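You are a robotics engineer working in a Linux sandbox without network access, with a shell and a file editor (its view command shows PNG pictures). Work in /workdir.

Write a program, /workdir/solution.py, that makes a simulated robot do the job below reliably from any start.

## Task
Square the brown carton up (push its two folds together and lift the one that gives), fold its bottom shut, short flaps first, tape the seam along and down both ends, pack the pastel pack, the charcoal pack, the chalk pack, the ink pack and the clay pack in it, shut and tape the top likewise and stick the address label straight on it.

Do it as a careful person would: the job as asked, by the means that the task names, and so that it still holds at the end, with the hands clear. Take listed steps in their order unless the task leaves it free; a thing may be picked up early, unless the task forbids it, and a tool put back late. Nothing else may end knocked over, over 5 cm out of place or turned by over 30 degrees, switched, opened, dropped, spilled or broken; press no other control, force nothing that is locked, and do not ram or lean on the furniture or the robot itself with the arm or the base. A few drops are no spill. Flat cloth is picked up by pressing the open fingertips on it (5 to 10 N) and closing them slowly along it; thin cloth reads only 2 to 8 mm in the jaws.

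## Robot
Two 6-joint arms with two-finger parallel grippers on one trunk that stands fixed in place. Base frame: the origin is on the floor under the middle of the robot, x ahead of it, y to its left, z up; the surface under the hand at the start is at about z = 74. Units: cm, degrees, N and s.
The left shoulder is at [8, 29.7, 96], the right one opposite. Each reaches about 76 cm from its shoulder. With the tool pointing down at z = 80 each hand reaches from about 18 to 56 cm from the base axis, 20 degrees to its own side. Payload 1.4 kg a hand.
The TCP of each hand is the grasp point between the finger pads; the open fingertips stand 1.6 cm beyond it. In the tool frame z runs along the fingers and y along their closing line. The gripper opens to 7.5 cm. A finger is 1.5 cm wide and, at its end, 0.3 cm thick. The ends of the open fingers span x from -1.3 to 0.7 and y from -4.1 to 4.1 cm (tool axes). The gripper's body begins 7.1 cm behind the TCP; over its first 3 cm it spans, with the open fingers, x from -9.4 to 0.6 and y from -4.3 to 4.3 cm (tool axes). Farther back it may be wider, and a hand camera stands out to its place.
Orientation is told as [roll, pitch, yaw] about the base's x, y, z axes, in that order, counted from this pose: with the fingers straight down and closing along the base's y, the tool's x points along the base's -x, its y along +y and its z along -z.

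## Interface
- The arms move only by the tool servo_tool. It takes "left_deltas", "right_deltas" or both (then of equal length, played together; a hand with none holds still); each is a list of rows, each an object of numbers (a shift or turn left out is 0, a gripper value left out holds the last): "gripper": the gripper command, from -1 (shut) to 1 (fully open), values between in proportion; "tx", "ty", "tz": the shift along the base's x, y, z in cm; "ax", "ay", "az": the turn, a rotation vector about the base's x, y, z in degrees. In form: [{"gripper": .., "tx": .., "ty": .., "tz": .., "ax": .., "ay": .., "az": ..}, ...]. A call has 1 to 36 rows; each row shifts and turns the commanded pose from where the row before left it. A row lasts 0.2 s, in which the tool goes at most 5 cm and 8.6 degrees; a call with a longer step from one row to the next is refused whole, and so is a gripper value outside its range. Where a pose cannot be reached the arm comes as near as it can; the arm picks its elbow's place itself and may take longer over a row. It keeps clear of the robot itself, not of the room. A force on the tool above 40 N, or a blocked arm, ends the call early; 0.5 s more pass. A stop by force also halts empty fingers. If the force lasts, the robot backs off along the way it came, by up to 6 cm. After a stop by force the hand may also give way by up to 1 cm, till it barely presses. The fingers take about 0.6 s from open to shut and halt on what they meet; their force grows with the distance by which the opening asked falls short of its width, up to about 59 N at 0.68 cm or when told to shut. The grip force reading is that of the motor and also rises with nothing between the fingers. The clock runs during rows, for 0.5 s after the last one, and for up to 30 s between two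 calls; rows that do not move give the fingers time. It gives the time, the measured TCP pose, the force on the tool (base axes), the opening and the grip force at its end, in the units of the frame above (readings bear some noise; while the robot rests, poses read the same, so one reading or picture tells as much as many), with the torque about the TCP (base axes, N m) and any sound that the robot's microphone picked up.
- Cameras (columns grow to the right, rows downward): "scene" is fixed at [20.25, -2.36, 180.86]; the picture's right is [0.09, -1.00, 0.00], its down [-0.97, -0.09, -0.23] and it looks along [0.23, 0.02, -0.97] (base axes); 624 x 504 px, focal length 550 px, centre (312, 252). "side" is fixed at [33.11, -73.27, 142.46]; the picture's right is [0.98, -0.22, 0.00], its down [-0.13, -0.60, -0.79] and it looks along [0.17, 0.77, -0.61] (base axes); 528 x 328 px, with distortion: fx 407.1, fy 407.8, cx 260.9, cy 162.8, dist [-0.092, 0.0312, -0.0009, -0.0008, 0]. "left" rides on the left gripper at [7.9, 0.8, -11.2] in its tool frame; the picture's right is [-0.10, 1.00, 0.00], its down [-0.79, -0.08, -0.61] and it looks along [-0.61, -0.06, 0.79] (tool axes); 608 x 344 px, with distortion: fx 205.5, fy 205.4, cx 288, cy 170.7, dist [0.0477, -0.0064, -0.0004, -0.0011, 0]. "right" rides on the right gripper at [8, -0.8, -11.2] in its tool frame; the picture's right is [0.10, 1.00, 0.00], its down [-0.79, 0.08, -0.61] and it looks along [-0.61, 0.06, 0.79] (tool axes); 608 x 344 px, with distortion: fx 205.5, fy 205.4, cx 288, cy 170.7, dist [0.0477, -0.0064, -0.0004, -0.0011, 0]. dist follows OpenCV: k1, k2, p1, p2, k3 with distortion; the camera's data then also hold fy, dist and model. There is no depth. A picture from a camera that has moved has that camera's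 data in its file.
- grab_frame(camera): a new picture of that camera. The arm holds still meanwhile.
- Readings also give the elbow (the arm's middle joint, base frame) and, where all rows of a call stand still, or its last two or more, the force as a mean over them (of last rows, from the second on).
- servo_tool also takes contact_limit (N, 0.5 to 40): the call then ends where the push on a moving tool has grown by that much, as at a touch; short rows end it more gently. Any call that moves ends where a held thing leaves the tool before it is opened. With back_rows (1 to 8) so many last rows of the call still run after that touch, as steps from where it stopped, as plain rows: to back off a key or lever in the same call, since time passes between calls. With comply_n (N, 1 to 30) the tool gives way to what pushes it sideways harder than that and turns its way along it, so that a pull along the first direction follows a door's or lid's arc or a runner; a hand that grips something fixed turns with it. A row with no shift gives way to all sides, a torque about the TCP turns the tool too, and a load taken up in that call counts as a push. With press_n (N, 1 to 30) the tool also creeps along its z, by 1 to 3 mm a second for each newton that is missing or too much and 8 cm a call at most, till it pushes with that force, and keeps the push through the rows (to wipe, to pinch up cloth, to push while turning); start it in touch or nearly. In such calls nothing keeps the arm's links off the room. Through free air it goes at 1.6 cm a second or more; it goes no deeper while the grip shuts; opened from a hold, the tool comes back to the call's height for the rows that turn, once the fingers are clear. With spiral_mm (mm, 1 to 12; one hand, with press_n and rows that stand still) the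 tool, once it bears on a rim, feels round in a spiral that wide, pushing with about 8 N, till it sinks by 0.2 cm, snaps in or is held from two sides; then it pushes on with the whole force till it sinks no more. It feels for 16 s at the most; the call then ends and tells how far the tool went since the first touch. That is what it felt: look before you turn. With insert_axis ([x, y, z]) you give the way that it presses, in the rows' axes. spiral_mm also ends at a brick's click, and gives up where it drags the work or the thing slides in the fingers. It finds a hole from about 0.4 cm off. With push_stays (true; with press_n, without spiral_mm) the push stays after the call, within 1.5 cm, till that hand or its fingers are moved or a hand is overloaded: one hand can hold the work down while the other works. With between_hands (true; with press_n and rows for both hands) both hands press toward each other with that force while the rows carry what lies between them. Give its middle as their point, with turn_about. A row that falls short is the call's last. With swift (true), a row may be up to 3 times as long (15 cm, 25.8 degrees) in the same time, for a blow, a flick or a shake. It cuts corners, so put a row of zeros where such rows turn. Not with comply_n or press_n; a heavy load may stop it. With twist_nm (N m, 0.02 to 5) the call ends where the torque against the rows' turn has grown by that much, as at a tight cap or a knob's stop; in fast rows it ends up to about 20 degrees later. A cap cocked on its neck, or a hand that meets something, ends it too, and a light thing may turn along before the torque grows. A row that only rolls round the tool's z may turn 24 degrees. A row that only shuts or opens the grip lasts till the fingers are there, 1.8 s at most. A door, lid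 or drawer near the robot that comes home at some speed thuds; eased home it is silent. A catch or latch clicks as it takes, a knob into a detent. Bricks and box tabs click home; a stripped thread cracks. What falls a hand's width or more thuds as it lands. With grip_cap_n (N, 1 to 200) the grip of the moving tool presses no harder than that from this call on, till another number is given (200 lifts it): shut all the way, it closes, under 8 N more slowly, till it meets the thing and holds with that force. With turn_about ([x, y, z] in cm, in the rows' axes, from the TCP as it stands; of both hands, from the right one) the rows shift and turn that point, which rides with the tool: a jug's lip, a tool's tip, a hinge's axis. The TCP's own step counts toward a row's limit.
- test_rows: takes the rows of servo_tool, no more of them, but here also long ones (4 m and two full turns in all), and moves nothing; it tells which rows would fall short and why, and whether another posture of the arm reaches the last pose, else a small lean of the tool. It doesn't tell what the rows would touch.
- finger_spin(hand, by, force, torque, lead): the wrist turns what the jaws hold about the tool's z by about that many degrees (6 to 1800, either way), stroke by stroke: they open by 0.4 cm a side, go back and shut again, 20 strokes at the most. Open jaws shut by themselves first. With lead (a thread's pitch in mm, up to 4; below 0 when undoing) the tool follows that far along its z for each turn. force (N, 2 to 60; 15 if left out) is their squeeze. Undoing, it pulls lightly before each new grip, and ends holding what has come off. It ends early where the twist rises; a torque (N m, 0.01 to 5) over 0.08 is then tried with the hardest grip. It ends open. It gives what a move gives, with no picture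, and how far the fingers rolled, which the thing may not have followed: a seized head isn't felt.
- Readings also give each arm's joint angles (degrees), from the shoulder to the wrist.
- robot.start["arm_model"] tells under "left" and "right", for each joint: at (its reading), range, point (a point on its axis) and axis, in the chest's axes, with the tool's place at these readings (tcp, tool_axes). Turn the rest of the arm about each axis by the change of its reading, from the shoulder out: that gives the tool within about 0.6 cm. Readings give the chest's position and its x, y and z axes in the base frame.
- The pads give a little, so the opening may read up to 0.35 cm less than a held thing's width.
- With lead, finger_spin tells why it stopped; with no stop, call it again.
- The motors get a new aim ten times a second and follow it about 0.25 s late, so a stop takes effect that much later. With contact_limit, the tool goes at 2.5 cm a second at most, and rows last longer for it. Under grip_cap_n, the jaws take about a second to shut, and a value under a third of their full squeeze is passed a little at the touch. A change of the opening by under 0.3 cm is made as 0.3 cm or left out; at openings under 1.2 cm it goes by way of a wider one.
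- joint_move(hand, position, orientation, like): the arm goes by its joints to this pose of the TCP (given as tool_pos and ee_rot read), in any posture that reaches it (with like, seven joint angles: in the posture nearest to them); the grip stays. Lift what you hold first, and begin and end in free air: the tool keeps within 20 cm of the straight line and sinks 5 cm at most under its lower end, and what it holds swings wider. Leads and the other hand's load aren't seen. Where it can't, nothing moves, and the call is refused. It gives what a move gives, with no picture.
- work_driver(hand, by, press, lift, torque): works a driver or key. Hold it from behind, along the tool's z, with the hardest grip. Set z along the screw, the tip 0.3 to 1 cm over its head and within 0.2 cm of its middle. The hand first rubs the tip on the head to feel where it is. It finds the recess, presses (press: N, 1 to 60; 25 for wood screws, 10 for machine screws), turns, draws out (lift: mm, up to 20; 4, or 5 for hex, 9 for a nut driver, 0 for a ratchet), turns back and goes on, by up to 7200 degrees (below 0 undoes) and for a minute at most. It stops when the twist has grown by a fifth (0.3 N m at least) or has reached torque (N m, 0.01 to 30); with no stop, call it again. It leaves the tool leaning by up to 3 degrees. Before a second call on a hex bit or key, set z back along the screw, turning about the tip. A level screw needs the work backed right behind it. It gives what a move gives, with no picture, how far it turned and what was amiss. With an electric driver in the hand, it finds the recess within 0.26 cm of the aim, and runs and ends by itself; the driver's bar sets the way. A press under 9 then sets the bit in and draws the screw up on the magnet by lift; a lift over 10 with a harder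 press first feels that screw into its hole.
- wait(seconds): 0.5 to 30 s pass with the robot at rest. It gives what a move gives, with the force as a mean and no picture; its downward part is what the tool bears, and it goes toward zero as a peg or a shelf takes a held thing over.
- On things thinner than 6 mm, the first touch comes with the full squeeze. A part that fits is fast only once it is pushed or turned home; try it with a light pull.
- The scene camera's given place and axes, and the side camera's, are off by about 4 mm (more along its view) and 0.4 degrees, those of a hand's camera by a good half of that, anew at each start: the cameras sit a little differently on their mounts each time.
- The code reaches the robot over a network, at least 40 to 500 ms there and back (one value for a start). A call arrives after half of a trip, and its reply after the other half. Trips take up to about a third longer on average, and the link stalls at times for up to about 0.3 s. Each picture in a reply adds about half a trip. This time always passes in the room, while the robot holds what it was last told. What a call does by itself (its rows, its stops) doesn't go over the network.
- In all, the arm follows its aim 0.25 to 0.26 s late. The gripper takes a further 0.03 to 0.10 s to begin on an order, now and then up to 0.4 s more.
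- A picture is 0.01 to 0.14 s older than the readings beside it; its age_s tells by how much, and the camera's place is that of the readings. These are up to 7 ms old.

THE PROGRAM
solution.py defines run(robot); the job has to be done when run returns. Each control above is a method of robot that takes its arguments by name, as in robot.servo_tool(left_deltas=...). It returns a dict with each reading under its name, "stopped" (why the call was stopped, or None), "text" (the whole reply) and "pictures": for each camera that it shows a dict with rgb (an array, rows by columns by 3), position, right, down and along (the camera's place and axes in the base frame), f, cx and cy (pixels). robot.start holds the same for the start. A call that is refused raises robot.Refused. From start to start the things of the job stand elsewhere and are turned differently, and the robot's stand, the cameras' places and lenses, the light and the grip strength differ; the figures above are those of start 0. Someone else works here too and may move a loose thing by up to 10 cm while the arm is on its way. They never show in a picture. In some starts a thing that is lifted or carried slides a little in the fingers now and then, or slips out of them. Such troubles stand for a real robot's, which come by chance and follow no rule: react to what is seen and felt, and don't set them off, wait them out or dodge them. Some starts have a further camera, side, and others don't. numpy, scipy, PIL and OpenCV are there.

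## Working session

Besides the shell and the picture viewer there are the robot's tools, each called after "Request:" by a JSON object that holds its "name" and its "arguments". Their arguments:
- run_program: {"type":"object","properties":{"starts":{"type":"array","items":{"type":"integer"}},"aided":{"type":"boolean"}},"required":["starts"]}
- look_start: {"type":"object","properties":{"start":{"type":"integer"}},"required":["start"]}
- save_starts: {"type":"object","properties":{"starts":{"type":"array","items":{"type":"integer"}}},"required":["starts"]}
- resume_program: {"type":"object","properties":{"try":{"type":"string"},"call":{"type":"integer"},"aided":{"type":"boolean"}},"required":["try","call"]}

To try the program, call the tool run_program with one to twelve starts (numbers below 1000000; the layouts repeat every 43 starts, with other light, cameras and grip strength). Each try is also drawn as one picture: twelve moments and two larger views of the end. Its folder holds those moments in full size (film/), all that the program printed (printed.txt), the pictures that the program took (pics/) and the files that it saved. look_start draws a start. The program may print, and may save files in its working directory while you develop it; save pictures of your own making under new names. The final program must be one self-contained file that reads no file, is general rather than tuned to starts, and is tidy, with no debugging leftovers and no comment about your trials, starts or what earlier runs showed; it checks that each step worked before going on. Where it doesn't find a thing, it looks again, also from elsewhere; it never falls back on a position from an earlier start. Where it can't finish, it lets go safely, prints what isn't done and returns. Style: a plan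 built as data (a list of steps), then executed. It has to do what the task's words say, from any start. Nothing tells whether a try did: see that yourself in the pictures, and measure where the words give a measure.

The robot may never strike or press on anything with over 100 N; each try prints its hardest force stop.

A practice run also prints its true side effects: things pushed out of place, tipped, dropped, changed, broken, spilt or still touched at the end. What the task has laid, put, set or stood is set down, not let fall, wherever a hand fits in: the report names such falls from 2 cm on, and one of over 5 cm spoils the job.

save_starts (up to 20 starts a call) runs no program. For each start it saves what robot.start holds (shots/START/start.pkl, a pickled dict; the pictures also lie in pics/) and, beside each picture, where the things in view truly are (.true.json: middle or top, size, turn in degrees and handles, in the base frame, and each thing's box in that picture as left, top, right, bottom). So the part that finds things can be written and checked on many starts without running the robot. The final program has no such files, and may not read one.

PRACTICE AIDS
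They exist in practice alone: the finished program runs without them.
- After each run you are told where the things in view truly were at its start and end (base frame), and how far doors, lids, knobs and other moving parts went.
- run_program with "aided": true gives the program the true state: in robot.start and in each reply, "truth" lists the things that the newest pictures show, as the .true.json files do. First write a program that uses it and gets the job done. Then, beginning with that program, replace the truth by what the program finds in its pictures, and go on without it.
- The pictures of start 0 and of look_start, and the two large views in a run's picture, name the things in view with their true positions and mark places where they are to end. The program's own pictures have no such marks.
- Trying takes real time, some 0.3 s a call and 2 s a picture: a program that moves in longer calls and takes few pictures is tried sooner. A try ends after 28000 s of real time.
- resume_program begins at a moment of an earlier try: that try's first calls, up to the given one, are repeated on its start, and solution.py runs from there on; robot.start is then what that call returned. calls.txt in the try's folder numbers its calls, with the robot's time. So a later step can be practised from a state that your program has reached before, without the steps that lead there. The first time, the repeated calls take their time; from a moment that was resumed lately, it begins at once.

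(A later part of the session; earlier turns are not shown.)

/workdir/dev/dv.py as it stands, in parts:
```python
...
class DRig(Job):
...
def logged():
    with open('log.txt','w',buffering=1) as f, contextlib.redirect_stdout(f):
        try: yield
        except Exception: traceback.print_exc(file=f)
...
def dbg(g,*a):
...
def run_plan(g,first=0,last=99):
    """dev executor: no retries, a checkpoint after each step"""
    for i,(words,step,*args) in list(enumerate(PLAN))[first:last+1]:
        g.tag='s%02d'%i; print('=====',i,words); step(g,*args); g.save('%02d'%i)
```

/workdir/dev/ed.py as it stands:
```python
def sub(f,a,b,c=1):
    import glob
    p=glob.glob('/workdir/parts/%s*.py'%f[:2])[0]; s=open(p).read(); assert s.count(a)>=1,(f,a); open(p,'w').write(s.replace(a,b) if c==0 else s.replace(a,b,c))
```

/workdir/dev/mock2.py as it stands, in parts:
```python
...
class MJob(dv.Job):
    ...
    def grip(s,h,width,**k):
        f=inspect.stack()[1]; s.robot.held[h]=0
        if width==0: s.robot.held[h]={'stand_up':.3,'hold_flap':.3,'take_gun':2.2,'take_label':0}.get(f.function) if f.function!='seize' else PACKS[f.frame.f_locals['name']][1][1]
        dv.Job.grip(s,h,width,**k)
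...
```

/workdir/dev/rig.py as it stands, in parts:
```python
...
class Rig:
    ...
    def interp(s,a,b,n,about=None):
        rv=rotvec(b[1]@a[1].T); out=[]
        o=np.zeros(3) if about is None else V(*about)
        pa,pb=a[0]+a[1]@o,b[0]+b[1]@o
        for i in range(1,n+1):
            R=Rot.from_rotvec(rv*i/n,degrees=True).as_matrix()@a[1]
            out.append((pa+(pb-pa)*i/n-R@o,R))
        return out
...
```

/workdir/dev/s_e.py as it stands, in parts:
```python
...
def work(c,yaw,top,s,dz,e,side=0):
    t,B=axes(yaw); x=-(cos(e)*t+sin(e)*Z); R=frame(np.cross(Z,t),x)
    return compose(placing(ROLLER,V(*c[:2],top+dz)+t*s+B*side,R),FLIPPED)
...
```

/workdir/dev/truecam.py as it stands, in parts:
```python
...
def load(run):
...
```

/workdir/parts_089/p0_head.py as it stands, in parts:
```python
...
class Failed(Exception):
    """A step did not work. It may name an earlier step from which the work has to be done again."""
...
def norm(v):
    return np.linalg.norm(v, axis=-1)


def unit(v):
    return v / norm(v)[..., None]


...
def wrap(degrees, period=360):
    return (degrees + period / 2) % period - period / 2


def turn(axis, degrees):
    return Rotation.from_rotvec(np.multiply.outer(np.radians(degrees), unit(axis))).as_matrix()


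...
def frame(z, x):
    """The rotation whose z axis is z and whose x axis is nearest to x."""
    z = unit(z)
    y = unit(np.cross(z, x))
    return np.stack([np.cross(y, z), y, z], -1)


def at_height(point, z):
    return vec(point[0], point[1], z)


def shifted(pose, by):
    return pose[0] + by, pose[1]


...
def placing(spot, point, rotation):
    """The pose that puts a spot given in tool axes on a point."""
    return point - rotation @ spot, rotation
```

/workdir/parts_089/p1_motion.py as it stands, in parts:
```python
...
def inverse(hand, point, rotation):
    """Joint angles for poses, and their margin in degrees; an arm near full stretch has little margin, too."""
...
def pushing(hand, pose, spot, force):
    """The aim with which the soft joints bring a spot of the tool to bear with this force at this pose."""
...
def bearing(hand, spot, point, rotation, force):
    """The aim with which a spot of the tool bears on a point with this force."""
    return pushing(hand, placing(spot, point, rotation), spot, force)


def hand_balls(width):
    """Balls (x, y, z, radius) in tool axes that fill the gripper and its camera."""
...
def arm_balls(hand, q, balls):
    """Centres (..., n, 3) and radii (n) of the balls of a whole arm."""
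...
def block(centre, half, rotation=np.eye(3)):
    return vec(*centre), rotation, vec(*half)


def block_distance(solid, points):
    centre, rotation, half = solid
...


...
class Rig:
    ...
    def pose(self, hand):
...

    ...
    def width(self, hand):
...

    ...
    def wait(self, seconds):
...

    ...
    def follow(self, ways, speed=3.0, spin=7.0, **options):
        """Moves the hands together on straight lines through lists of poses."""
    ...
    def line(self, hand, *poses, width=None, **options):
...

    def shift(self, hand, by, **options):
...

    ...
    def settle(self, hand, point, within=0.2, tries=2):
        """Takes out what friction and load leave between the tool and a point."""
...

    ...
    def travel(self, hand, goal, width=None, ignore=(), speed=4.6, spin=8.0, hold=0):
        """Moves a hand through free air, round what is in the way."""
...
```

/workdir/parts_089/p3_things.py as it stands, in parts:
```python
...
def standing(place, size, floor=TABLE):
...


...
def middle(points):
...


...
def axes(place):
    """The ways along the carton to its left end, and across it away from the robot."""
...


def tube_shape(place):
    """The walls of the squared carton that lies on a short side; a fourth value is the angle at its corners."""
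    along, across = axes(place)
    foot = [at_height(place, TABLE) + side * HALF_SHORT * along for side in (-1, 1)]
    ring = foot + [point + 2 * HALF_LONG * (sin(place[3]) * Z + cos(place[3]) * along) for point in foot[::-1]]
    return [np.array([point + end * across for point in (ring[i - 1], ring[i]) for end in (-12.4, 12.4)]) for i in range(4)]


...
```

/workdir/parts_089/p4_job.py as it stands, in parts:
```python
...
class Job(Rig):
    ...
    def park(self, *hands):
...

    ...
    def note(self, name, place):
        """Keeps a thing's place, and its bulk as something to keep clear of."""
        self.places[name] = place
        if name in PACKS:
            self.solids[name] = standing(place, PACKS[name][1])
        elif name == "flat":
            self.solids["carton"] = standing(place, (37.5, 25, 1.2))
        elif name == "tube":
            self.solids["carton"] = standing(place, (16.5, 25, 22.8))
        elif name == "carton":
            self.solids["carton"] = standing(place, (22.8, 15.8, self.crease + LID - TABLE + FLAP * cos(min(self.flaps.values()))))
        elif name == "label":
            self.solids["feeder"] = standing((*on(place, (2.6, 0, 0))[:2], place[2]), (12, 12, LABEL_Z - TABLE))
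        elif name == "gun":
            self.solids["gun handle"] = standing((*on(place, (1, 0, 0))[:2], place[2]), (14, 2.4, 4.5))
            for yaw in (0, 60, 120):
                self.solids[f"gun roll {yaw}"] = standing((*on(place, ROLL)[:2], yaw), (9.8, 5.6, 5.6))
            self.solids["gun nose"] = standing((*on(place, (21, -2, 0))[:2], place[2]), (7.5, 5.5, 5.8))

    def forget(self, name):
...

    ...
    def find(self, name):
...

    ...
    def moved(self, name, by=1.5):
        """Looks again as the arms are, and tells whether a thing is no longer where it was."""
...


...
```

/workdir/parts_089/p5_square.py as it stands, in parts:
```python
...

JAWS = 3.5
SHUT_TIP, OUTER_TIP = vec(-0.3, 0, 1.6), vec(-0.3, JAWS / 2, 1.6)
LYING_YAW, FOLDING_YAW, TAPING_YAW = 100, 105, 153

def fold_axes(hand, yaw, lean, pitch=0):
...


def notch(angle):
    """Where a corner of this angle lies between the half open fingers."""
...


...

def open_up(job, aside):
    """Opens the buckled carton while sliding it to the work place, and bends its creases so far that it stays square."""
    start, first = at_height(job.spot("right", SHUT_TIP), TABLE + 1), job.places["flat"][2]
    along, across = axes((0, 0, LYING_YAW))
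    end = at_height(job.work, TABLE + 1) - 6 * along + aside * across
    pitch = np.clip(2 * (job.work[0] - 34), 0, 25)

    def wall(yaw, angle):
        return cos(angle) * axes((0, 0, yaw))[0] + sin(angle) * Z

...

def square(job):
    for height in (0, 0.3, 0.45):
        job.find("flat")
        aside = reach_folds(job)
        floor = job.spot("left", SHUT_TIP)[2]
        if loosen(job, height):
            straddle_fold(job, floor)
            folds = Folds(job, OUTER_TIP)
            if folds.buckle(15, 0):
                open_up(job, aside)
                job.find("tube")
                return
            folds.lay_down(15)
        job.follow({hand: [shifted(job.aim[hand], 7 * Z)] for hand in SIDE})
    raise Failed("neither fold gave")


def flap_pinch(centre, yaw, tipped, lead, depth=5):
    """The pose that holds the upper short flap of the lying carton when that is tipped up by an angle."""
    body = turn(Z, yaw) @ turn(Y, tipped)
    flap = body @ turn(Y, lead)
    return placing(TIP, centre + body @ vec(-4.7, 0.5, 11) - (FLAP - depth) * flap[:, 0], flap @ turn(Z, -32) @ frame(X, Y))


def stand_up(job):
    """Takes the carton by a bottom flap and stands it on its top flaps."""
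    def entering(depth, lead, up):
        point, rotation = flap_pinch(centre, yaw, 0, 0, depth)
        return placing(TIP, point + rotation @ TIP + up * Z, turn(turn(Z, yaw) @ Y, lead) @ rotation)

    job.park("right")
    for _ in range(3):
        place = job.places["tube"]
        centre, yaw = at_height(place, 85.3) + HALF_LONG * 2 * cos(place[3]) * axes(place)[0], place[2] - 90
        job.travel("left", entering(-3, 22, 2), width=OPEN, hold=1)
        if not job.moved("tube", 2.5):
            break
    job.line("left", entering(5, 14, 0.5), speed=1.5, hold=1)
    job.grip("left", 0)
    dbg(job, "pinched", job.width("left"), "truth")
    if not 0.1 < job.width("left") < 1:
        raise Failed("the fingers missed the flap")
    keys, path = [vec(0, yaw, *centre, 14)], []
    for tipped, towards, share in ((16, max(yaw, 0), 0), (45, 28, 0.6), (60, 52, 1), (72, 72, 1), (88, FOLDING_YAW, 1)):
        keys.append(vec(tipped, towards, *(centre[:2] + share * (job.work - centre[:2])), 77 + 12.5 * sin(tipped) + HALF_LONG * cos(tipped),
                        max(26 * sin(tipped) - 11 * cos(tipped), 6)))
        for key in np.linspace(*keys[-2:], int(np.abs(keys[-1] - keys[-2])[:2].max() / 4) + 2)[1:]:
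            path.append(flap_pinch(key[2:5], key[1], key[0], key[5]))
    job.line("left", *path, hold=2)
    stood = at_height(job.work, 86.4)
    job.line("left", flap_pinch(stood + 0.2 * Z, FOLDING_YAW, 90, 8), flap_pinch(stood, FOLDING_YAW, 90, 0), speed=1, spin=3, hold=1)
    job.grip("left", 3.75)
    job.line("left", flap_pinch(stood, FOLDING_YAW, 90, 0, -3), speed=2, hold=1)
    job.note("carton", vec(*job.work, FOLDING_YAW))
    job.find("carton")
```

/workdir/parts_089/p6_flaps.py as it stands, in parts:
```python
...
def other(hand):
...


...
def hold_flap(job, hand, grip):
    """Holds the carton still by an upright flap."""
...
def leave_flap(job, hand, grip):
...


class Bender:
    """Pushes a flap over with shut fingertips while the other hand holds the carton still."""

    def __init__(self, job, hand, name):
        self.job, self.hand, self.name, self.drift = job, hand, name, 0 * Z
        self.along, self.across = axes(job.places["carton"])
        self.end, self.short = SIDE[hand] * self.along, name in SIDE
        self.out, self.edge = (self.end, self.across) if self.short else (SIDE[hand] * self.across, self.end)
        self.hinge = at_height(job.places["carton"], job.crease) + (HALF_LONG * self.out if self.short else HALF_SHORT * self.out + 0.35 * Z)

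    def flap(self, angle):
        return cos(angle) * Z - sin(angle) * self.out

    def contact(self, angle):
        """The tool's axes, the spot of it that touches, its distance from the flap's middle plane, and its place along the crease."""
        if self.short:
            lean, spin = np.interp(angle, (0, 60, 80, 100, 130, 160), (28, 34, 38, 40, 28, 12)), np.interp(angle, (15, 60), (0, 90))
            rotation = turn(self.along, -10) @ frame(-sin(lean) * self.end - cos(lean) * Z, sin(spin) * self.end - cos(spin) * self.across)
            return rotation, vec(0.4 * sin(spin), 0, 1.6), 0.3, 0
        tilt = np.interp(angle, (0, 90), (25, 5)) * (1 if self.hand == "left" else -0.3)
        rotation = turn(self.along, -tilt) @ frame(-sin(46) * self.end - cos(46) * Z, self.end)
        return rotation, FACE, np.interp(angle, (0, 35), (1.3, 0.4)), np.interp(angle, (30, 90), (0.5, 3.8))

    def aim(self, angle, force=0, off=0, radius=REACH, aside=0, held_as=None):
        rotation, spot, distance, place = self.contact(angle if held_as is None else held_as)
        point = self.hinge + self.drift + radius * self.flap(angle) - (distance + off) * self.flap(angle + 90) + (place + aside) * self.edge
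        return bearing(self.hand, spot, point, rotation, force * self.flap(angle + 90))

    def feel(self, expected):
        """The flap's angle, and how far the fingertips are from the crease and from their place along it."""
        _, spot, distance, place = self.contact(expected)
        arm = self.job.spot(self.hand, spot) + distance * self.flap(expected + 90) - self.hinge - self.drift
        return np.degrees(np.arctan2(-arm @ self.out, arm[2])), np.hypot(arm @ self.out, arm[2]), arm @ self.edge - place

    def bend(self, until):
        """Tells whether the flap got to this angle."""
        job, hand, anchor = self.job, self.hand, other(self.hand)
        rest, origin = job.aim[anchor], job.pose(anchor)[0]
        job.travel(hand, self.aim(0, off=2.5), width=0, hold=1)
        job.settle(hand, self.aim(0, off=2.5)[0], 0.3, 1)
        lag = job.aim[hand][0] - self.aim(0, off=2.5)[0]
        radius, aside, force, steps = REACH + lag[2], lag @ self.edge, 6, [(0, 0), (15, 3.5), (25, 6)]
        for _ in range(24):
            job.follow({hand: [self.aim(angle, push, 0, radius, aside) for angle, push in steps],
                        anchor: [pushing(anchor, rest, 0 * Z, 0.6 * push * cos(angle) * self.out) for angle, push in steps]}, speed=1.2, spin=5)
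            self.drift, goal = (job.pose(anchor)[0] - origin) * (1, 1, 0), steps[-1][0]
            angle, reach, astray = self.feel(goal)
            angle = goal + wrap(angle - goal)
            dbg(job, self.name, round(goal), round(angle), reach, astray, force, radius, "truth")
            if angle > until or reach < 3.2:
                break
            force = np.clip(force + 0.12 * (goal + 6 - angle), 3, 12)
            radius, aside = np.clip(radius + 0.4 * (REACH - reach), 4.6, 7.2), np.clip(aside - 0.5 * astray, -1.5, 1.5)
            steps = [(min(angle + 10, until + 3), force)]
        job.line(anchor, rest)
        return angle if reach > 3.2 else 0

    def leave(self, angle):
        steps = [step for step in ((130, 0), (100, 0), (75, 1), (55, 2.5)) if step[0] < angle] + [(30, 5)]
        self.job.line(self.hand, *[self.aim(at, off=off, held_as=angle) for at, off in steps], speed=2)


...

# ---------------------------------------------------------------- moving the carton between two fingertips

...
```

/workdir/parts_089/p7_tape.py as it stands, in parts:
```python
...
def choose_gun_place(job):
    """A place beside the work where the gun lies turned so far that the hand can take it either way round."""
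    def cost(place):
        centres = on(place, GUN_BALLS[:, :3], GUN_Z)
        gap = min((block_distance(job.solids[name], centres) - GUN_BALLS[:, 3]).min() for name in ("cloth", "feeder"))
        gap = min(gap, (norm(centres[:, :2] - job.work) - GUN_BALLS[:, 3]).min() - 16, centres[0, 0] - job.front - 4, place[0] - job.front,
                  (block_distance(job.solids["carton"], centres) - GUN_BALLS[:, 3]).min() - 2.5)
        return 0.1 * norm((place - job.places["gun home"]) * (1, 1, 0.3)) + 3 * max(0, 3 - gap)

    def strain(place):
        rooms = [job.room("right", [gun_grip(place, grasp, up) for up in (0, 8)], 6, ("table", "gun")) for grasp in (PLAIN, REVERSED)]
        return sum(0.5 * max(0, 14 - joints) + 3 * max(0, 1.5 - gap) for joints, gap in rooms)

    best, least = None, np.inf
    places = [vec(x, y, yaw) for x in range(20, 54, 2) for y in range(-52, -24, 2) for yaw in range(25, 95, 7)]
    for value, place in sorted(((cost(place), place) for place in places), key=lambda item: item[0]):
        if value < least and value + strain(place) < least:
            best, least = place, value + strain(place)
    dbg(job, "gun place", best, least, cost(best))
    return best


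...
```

```bash
cd /workdir/dev; cat > e1.py <<'EOF'
from ed import sub
import glob,re
p=glob.glob('/workdir/parts/p5*.py')[0]; s=open(p).read()
a=s.index('def open_up'); b=s.index('def square(job)')
s=s[:a]+'''def wall_way(yaw, angle):
    return cos(angle) * axes((0, 0, yaw))[0] + sin(angle) * Z


def lying_spot(job):
    return vec(min(job.work[0], job.front + 21.5), job.work[1], TABLE)


def on_corner(foot, yaw, angle, seat, push=None):
    """The left hand's aim with the lifted fold between its fingers, and its force; the right fold is at the foot."""
    corner = foot + 15.3 * wall_way(yaw, 0) + 22.2 * wall_way(yaw, angle)
    force = min(12, 0.15 * norm(foot - corner) / sin(angle)) * unit(foot - corner) if push is None else push * wall_way(yaw, angle + 90)
    force, share = force - seat * wall_way(yaw, angle), min(1, (angle - 35) / 45)
    rotation = fold_axes("left", yaw, min(60, 90 - angle / 2), PITCH * share)
    return bearing("left", (1 - share) * OUTER_TIP + share * notch(angle), corner, rotation, force), force


def open_up(job, aside):
    """Opens the buckled carton while sliding it to the work place. Tells where its right fold then is."""
    start, first = at_height(job.spot("right", SHUT_TIP), TABLE + 0.6), job.places["flat"][2]
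    end = lying_spot(job) + vec(aside, -4, 0.6)
    for angle, share, lean, seat, push in ((50, 0.2, 4, 1, None), (65, 0.6, 15, 1, None), (80, 1, 28, 1, None), (88, 1, 30, 3, 1.5)):
        foot, yaw = start + share * (end - start), first + share * (90 - first)
        aim, force = on_corner(foot, yaw, angle, seat, push)
        pusher = bearing("right", SHUT_TIP, foot, fold_axes("right", yaw, lean), (0.7 - force @ wall_way(yaw, 0)) * wall_way(yaw, 0) - 0.7 * Z)
        job.follow({"left": [aim], "right": [pusher]}, speed=1.5, spin=3)
        dbg(job, "opening", angle, job.spot("right", SHUT_TIP) - foot, "truth")
    foot = at_height(job.spot("right", SHUT_TIP), TABLE + 0.5)
    job.shift("right", 5 * Z - 6 * Y, speed=2)
    job.solids["carton"] = standing((foot[0] - aside, foot[1] + HALF_SHORT, 90), (16.5, 25, 22.8))
    job.park("right")
    return foot


def set_creases(job, foot):
    """Pushes the carton past square and onto a long side, and holds it there till its creases have set. It springs back to square."""
    def on_top(angle, force):
        point = foot + 15.3 * (sin(angle) * Z + (0.7 * cos(angle) - 0.7) * Y)
        return bearing("left", OUTER_TIP, point, fold_axes("left", 90, 25, PITCH), -force * Z)

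    job.line("left", *[on_corner(foot, 90, angle, 3, 1.5)[0] for angle in (105, 120, 132)], speed=2, spin=4)
    dbg(job, "leant", job.spot("left", notch(132)) - foot, "truth")
    job.line("left", on_top(45, 6), speed=1.2, spin=4)
    job.wait(20)
    height = job.spot("left", OUTER_TIP)[2] - TABLE
    dbg(job, "bent", job.spot("left", OUTER_TIP) - foot, "truth")
    job.line("left", on_top(60, 2), on_top(75, 0), on_top(90, 0), shifted(on_top(90, 0), 5 * Z), speed=1.5, hold=2)
    job.note("tube", vec(lying_spot(job)[0], foot[1] - 2, 90))
    if abs(height - 11.3) > 2:
        raise Failed("the carton got away while its creases were bent")


'''+s[b:]
s=s.replace('''                open_up(job, aside)
''','''                set_creases(job, open_up(job, aside))
''')
s=s.replace('JAWS = 3.5\n','JAWS, PITCH = 3.5, 15\n').replace('LYING_YAW, FOLDING_YAW, TAPING_YAW = 100, 105, 153','FOLDING_YAW, TAPING_YAW = 105, 153')
a=s.index('def flap_pinch')
s=s[:a]+'''def flap_pinch(centre, yaw, tipped, lead, depth=5):
    """The pose that holds the upper flap of the lying carton when that is tipped up by an angle."""
    body = turn(Z, yaw - 90) @ turn(Y, tipped)
    flap = body @ turn(Y, lead)
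    return placing(TIP, centre + body @ vec(-4.7, 2.5, 7.5) - (FLAP - depth) * flap[:, 0], flap @ turn(Z, -48) @ frame(X, Y))


def stand_up(job):
    """Takes the carton by a bottom flap and stands it on its top flaps."""
    def entering(depth, lead, up):
        point, rotation = flap_pinch(centre, yaw, 0, 0, depth)
        return placing(TIP, point + rotation @ TIP + up * Z, turn(axes(place)[0], lead) @ rotation)

    job.park("right")
    for _ in range(3):
        place = job.places["tube"]
        centre, yaw = at_height(place, TABLE + HALF_SHORT + 0.1) + 2 * HALF_SHORT * cos(place[3]) * axes(place)[0], place[2]
        job.travel("left", entering(-3, 25, 2), width=OPEN, hold=1)
        if not job.moved("tube", 2):
            break
    job.line("left", entering(4.5, 19, 0.5), speed=1.5, hold=1)
    job.grip("left", 0, grip_cap_n=200)
    dbg(job, "pinched", job.width("left"), "truth")
    if not 0.1 < job.width("left") < 1:
        raise Failed("the fingers missed the flap")
    path = []
    for tipped in range(10, 91, 8):
        share = np.interp(tipped, (16, 70), (0, 1))
        at = at_height(centre + share * (at_height(job.work, 0) - centre), TABLE + 2.5 + 12.5 * sin(tipped) + HALF_SHORT * cos(tipped))
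        path.append(flap_pinch(at, yaw + share * (FOLDING_YAW - yaw), tipped, np.interp(tipped, (10, 45, 90), (15, 5, 10)), 4.5))
    job.line("left", *path, speed=2.5, spin=5, hold=2)
    dbg(job, "hung", "truth")
    stood = at_height(job.work, 86.4)
    job.line("left", flap_pinch(stood + 0.2 * Z, FOLDING_YAW, 90, 4, 4.5), flap_pinch(stood, FOLDING_YAW, 90, 0, 4.5), speed=1, spin=3, hold=1)
    job.grip("left", 3.75)
    job.line("left", flap_pinch(stood, FOLDING_YAW, 90, 0, -2.5), speed=2, hold=1)
    job.note("carton", vec(*job.work, FOLDING_YAW))
    job.find("carton")
'''
open(p,'w').write(s)
sub('p3','''that lies on a short side; a fourth''','''that lies on a long side; a fourth''')
sub('p3','side * HALF_SHORT * along for side in (-1, 1)]','side * HALF_LONG * along for side in (-1, 1)]')
sub('p3','point + 2 * HALF_LONG * (sin(place[3])','point + 2 * HALF_SHORT * (sin(place[3])')
sub('p4','standing(place, (16.5, 25, 22.8))','standing(place, (23.5, 25, 15.8))')
sub('p7','''                  (block_distance(job.solids["carton"], centres) - GUN_BALLS[:, 3]).min() - 2.5)''','''                  *[(block_distance(solid, centres) - GUN_BALLS[:, 3]).min() - 2.5 for solid in (job.solids["carton"], lying)])''')
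sub('p7','''    best, least = None, np.inf
    places''','''    best, least, lying = None, np.inf, block(lying_spot(job) - 6 * Y, (12.5, 12, 16))
    places''')

p=glob.glob('/workdir/parts/p6*.py')[0]; s=open(p).read()
a=s.index('class Bender'); b=s.index('# ---------------------------------------------------------------- moving the carton')
s=s[:a]+'''class Bender:
    """Pushes the short flap at a hand's end over with shut fingertips while the other hand holds the carton still."""

    def __init__(self, job, hand):
        self.job, self.hand, self.drift = job, hand, 0 * Z
        self.along, self.across = axes(job.places["carton"])
        self.out = SIDE[hand] * self.along
        self.hinge = at_height(job.places["carton"], job.crease) + HALF_LONG * self.out

    def flap(self, angle):
        return cos(angle) * Z - sin(angle) * self.out

    def contact(self, angle):
        """The tool's axes, and the spot of it that touches."""
        lean, spin = np.interp(angle, (0, 60, 80, 100, 130, 160), (28, 34, 38, 40, 28, 12)), np.interp(angle, (15, 60), (0, 90))
        rotation = turn(self.along, -10) @ frame(-sin(lean) * self.out - cos(lean) * Z, sin(spin) * self.out - cos(spin) * self.across)
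        return rotation, vec(0.4 * sin(spin), 0, 1.6)

    def aim(self, angle, force=0, off=0, radius=REACH, aside=0, held_as=None):
        rotation, spot = self.contact(angle if held_as is None else held_as)
        point = self.hinge + self.drift + radius * self.flap(angle) - (0.3 + off) * self.flap(angle + 90) + aside * self.across
        return bearing(self.hand, spot, point, rotation, force * self.flap(angle + 90))

    def feel(self, expected):
        """The flap's angle, and how far the fingertips are from the crease and from the flap's middle."""
        arm = self.job.spot(self.hand, self.contact(expected)[1]) + 0.3 * self.flap(expected + 90) - self.hinge - self.drift
        angle = np.degrees(np.arctan2(-arm @ self.out, arm[2]))
        return expected + wrap(angle - expected), np.hypot(arm @ self.out, arm[2]), arm @ self.across

    def bend(self, until):
        """Tells how far the flap went."""
        job, hand, anchor = self.job, self.hand, other(self.hand)
        rest, origin = job.aim[anchor], job.pose(anchor)[0]
        job.travel(hand, self.aim(0, off=2.5), width=0, hold=1)
        job.settle(hand, self.aim(0, off=2.5)[0], 0.3, 1)
        lag = job.aim[hand][0] - self.aim(0, off=2.5)[0]
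        radius, aside, force, steps = REACH + lag[2], lag @ self.across, 6, [(0, 0), (15, 3.5), (25, 6)]
        for _ in range(24):
            job.follow({hand: [self.aim(angle, push, 0, radius, aside) for angle, push in steps],
                        anchor: [pushing(anchor, rest, 0 * Z, 0.6 * push * cos(angle) * self.out) for angle, push in steps]}, speed=1.2, spin=5)
            self.drift, goal = (job.pose(anchor)[0] - origin) * (1, 1, 0), steps[-1][0]
            angle, reach, astray = self.feel(goal)
            dbg(job, hand, round(goal), round(angle), reach, astray, force, radius)
            if angle > until or reach < 3.2:
                break
            force = np.clip(force + 0.12 * (goal + 6 - angle), 3, 12)
            radius, aside = np.clip(radius + 0.4 * (REACH - reach), 4.6, 7.2), np.clip(aside - 0.5 * astray, -1.5, 1.5)
            steps = [(min(angle + 10, until + 3), force)]
        job.line(anchor, rest)
        return angle if reach > 3.2 else 0

    def leave(self, angle):
        steps = [step for step in ((130, 0), (100, 0), (75, 1), (55, 2.5)) if step[0] < angle] + [(30, 5)]
        self.job.line(self.hand, *[self.aim(at, off=off, held_as=angle) for at, off in steps], speed=2)


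def fold_short(job, hand):
    """Bends the short flap at a hand's end far into the carton, so that it springs back to level."""
    hold_flap(job, other(hand), long_grip if hand == "left" else short_grip)
    leave_flap(job, hand, short_grip)
    bender = Bender(job, hand)
    angle = bender.bend(154)
    job.wait(3)
    dbg(job, "bent", "truth")
    bender.leave(angle)
    job.flaps[hand] = 0.6 * angle
    job.note("carton", job.places["carton"])
    if angle < 147:
        raise Failed(f"the {hand} short flap did not bend far enough")


def on_long_flap(job, hand, angle, force=0, off=0):
    """The aim with which a hand pushes its long flap. The push points at the carton's upright axis, so as not to turn it."""
    end, out = (SIDE[hand] * way for way in axes(job.places["carton"]))
    flap, normal = cos(angle) * Z - sin(angle) * out, -sin(angle) * Z - cos(angle) * out
    arm = HALF_SHORT * out + 1.8 * end + (0.35 * Z + 5.6 * flap) - (np.interp(angle, (0, 35), (1.3, 0.4)) + off) * normal
    push = force * (normal - min(0.3, cos(angle)) * flap)
    rotation = turn(end, -5 * (hand == "left")) @ frame(-sin(53) * end - cos(53) * Z, end)
    return bearing(hand, FACE, at_height(job.places["carton"], job.crease) + arm, rotation, push + end * (push @ out) * (arm @ end) / (arm @ out))


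def fold_longs(job):
    """Bends both long flaps flat at once, the left hand the far one. They spring half way back."""
    def push(*steps, **options):
        job.follow({hand: [on_long_flap(job, hand, *step) for step in steps] for hand in SIDE}, spin=5, **options)

    leave_flap(job, "right", long_grip)
    for _ in range(3):
        for hand in SIDE:
            job.travel(hand, on_long_flap(job, hand, 0, 0, 2), width=0, hold=1)
        if not job.moved("carton", 1.2):
            break
    for hand in SIDE:
        job.settle(hand, on_long_flap(job, hand, 0, 0, 2)[0], 0.25, 1)
    for steps in (((0, 0), (15, 5)), ((30, 8),), ((45, 9),), ((60, 10),), ((75, 11),), ((90, 14),)):
        push(*steps, speed=1)
        dbg(job, "longs", steps[-1][0], [np.array([*axes(job.places["carton"]), Z]) @ (job.spot(hand, FACE) - at_height(job.places["carton"], job.crease)) for hand in SIDE], "truth")
    job.wait(6)
    tips = np.array([job.spot(hand, FACE) for hand in SIDE])
    dbg(job, "bent", tips[:, 2] - job.crease - LID, (tips[0] - tips[1]) @ axes(job.places["carton"])[1], "truth")
    push((75, 0, 0), (55, 0, 1.5), (40, 0, 4), speed=2)
    job.flaps.update(near=53, far=53)
    job.note("carton", job.places["carton"])
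    if abs(tips[:, 2] - job.crease - LID).max() > 1.5:
        raise Failed("the long flaps jammed on the short ones")


'''+s[b:]
open(p,'w').write(s)
EOF
python3 e1.py; export OMP_NUM_THREADS=1; LAST=10 python3 mock2.py 39; (LAST=10 python3 mock2.py 0 2 3 5 8 10 12 > /tmp/a.txt &  LAST=10 python3 mock2.py 14 18 20 26 27 34 37 > /tmp/b.txt; wait); cat /tmp/a.txt /tmp/b.txt
```

```text
3 clear the work place 0 {}
4 lay the gun ready 18 {}
5 square the carton up 75 {'set_creases:ml': 0.5}
6 stand it bottom up 20 {}
7 fold the bottom's right short flap 37 {}
8 fold the bottom's left short flap 38 {}
9 fold the bottom's long flaps 26 {}
10 turn the bottom to the gun 16 {}
39 f23 W[40  0] |5 set_creases:ml 0.5 t237
0 f28 W[40  0] t236
2 f17 W[40  0] |6 stand_up>:mount -0.0 stand_up:mount -0.2 t235
3 f18 W[40  0] |5 reach_folds:pastel -0.4 buckle:pastel -0.4 buckle:mount -0.2 set_creases:ml -2.4 |6 stand_up>:ml 0.7 t239
5 f18 W[40  0] t248
8 f18 W[40  0] |5 set_creases:ml -0.8 |6 stand_up>:ml 0.6 t236
10 f33 W[42  0] |5 set_creases:ml -1.8 |6 stand_up>:ml 0.5 t235
12 f34 W[43  0] |5 set_creases:ml -4.1 |6 stand_up>:ml 0.5 |8 hold_flap>:mr 0.1 |9 leave_flap:mr 0.1 |10 leave:mr -0.6 t235
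14 f22 W[40  0] |5 set_creases:ml 0.5 t236
18 f17 W[40  0] |5 buckle:ml -17.5 lay_down:ml -17.5 open_up:ml -1.0 |6 stand_up:mount -0.2 t241
20 f32 W[42  0] t236
26 f34 W[43  0] |5 set_creases:ml -4.1 |6 stand_up>:ml 0.5 |8 hold_flap>:mr 0.1 |9 leave_flap:mr 0.1 |10 leave:mr -0.6 t235
27 f18 W[40  0] t245
34 f18 W[40  0] t239
37 f16 W[40  0] |4 take_gun:mount -0.5 |5 reach_folds:mount -0.3 buckle:mount -0.1 lay_down:mount -0.3 set_creases:ml 0.2 |6 stand_up>:mount -1.0 stand_up:mount -0.7 t249
```

```bash
cd /workdir/dev; cat > e1.py <<'EOF'
from ed import sub
sub('p5','fold_axes("left", 90, 25, PITCH), -force','fold_axes("left", 90, 5 + angle / 2, PITCH), -force')
sub('p5','job.front + 21.5','job.front + 22.5')
sub('p5','entering(4.5, 19, 0.5)','entering(4.5, 20, 0.7)')
EOF
python3 e1.py; cat > t1.py <<'EOF'
from dv import *
class R: start=pickle.load(open('../shots/0/start.pkl','rb'))
g=Job(R); g.forget('things')
for crease in (91.3,84.3):
  for pl in((40.5,0,105),(43.5,0,105),(41,-1,95),(41,2,115),(41,0,88)):
    g.crease=crease; g.places['carton']=vec(*pl); o=[]
    for st in((0,0,2),(0,0),(15,5),(30,8),(45,9),(60,10),(75,11),(90,14),(75,0,0),(55,0,1.5),(40,0,4)):
        Q={h:inverse(h,*on_long_flap(g,h,*st)) for h in SIDE}; B={h:arm_balls(h,Q[h][0],hand_balls(0)) for h in SIDE}
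        o.append([(norm(B['left'][0][:,None]-B['right'][0][None])-B['left'][1][:,None]-B['right'][1]).min(),Q['left'][1],Q['right'][1]])
    o=np.array(o); print(crease,pl,'gap',o[:,0].round(1),'m',o[:,1:].min(0).round())
for yaw in(68,77,90):
  for lean in(32,40,57):
    p=at_height(vec(35,11,0),76)+20*axes((0,0,yaw))[0]; print(yaw,lean,inverse('left',*placing(SHUT_TIP,p,fold_axes('left',yaw,lean)))[0].round(), inverse('left',*placing(SHUT_TIP,p+11*Z,fold_axes('left',yaw,lean)))[0].round())
EOF
python3 t1.py
```

```text
91.3 (40.5, 0, 105) gap [14.7 11.6  7.9  4.9  5.6  6.8  7.9  8.8  4.5  6.8  9.6] m [23. 26.]
91.3 (43.5, 0, 105) gap [14.7 11.6  7.7  4.7  5.3  6.6  7.7  8.6  4.5  6.8  9.6] m [16. 20.]
91.3 (41, -1, 95) gap [14.7 11.6  7.7  4.6  5.2  6.5  7.6  8.4  4.5  6.8  9.6] m [13. 35.]
91.3 (41, 2, 115) gap [14.7 11.6  8.   5.2  5.9  7.   8.1  9.2  4.5  6.8  9.6] m [30. 12.]
91.3 (41, 0, 88) gap [14.7 11.6  7.7  4.5  5.1  6.4  7.6  8.4  4.5  6.8  9.6] m [ 7. 39.]
84.3 (40.5, 0, 105) gap [14.7 11.6  7.7  5.1  6.   7.3  8.3  9.3  4.5  6.8  9.6] m [30. 34.]
84.3 (43.5, 0, 105) gap [14.7 11.6  7.6  4.9  5.7  7.1  8.2  9.1  4.5  6.8  9.6] m [24. 26.]
84.3 (41, -1, 95) gap [14.7 11.6  7.4  4.7  5.5  6.9  8.1  9.   4.5  6.8  9.6] m [20. 39.]
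84.3 (41, 2, 115) gap [14.7 11.6  7.9  5.5  6.3  7.5  8.6  9.7  4.5  6.8  9.6] m [39. 22.]
84.3 (41, 0, 88) gap [14.7 11.6  7.5  4.5  5.3  6.8  8.1  9.   4.5  6.8  9.6] m [14. 44.]
68 32 [ -9.  58.  73.  67.  63. -35.] [ -9.  49.  64.  85.  63. -35.]
68 40 [-11.  64.  64.  76.  57. -41.] [-11.  55.  56.  93.  57. -41.]
68 57 [-15.  85.  34. 103.  48. -54.] [-15.  74.  31. 117.  48. -54.]
77 32 [-13.  49.  90.  56.  61. -30.] [-13.  38.  82.  75.  61. -30.]
77 40 [-15.  55.  84.  63.  56. -35.] [-15.  44.  77.  81.  56. -35.]
77 57 [-19.  70.  66.  84.  45. -49.] [-19.  57.  65.  98.  45. -49.]
90 32 [-18.  38. 111.  42.  60. -21.] [-18.  25. 103.  63.  60. -21.]
90 40 [-21.  43. 107.  47.  53. -27.] [-21.  29. 100.  67.  53. -27.]
90 57 [-26.  56.  95.  63.  41. -42.] [-26.  41.  93.  80.  41. -42.]
```

```bash
cd /workdir/dev; cat > e1.py <<'EOF'
from ed import sub
sub('p5','''def fold_axes(hand, yaw, lean, pitch=0):
    return''','''def fold_axes(hand, yaw, lean, pitch=0):
    """Tool axes for a fold. A hand that would lean towards the robot is pitched forward, to spare its wrist."""
    pitch = max(pitch, max(88 - yaw, 0) * max(lean - 30, 0) / 22)
    return''')
EOF
python3 e1.py; export OMP_NUM_THREADS=1; (LAST=6 python3 mock2.py 18 37 12 > /tmp/a.txt &  LAST=6 python3 mock2.py 8 3 2 > /tmp/b.txt; wait); cat /tmp/a.txt /tmp/b.txt
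grep -h CHECKPOINT ../runs/089_start{39,14,0,10}/log.txt | grep -E " 04| 08"; cat > ../solution.py <<'EOF'
import sys; sys.path.insert(0,'/workdir/dev')
from dv import *
def run(robot):
    with logged():
        g=DRig(robot); run_plan(g,0,99)
EOF
```

```text
18 f17 W[40  0] t128
37 f16 W[40  0] |4 take_gun:mount -0.5 |5 reach_folds:mount -0.3 buckle:mount -0.1 lay_down:mount -0.3 |6 stand_up>:mount -0.5 stand_up:mount -0.3 t135
12 f34 W[43  0] t119
8 f18 W[40  0] t120
3 f18 W[40  0] |5 reach_folds:pastel -0.4 buckle:pastel -0.4 buckle:mount -0.2 t123
2 f17 W[40  0] t119
CHECKPOINT 04 call 54 t 89.7
CHECKPOINT 04 call 54 t 91.9
CHECKPOINT 08 call 173 t 284.5
CHECKPOINT 04 call 55 t 105.9
CHECKPOINT 08 call 175 t 331.5
CHECKPOINT 04 call 54 t 98.1
CHECKPOINT 08 call 172 t 304.0
```

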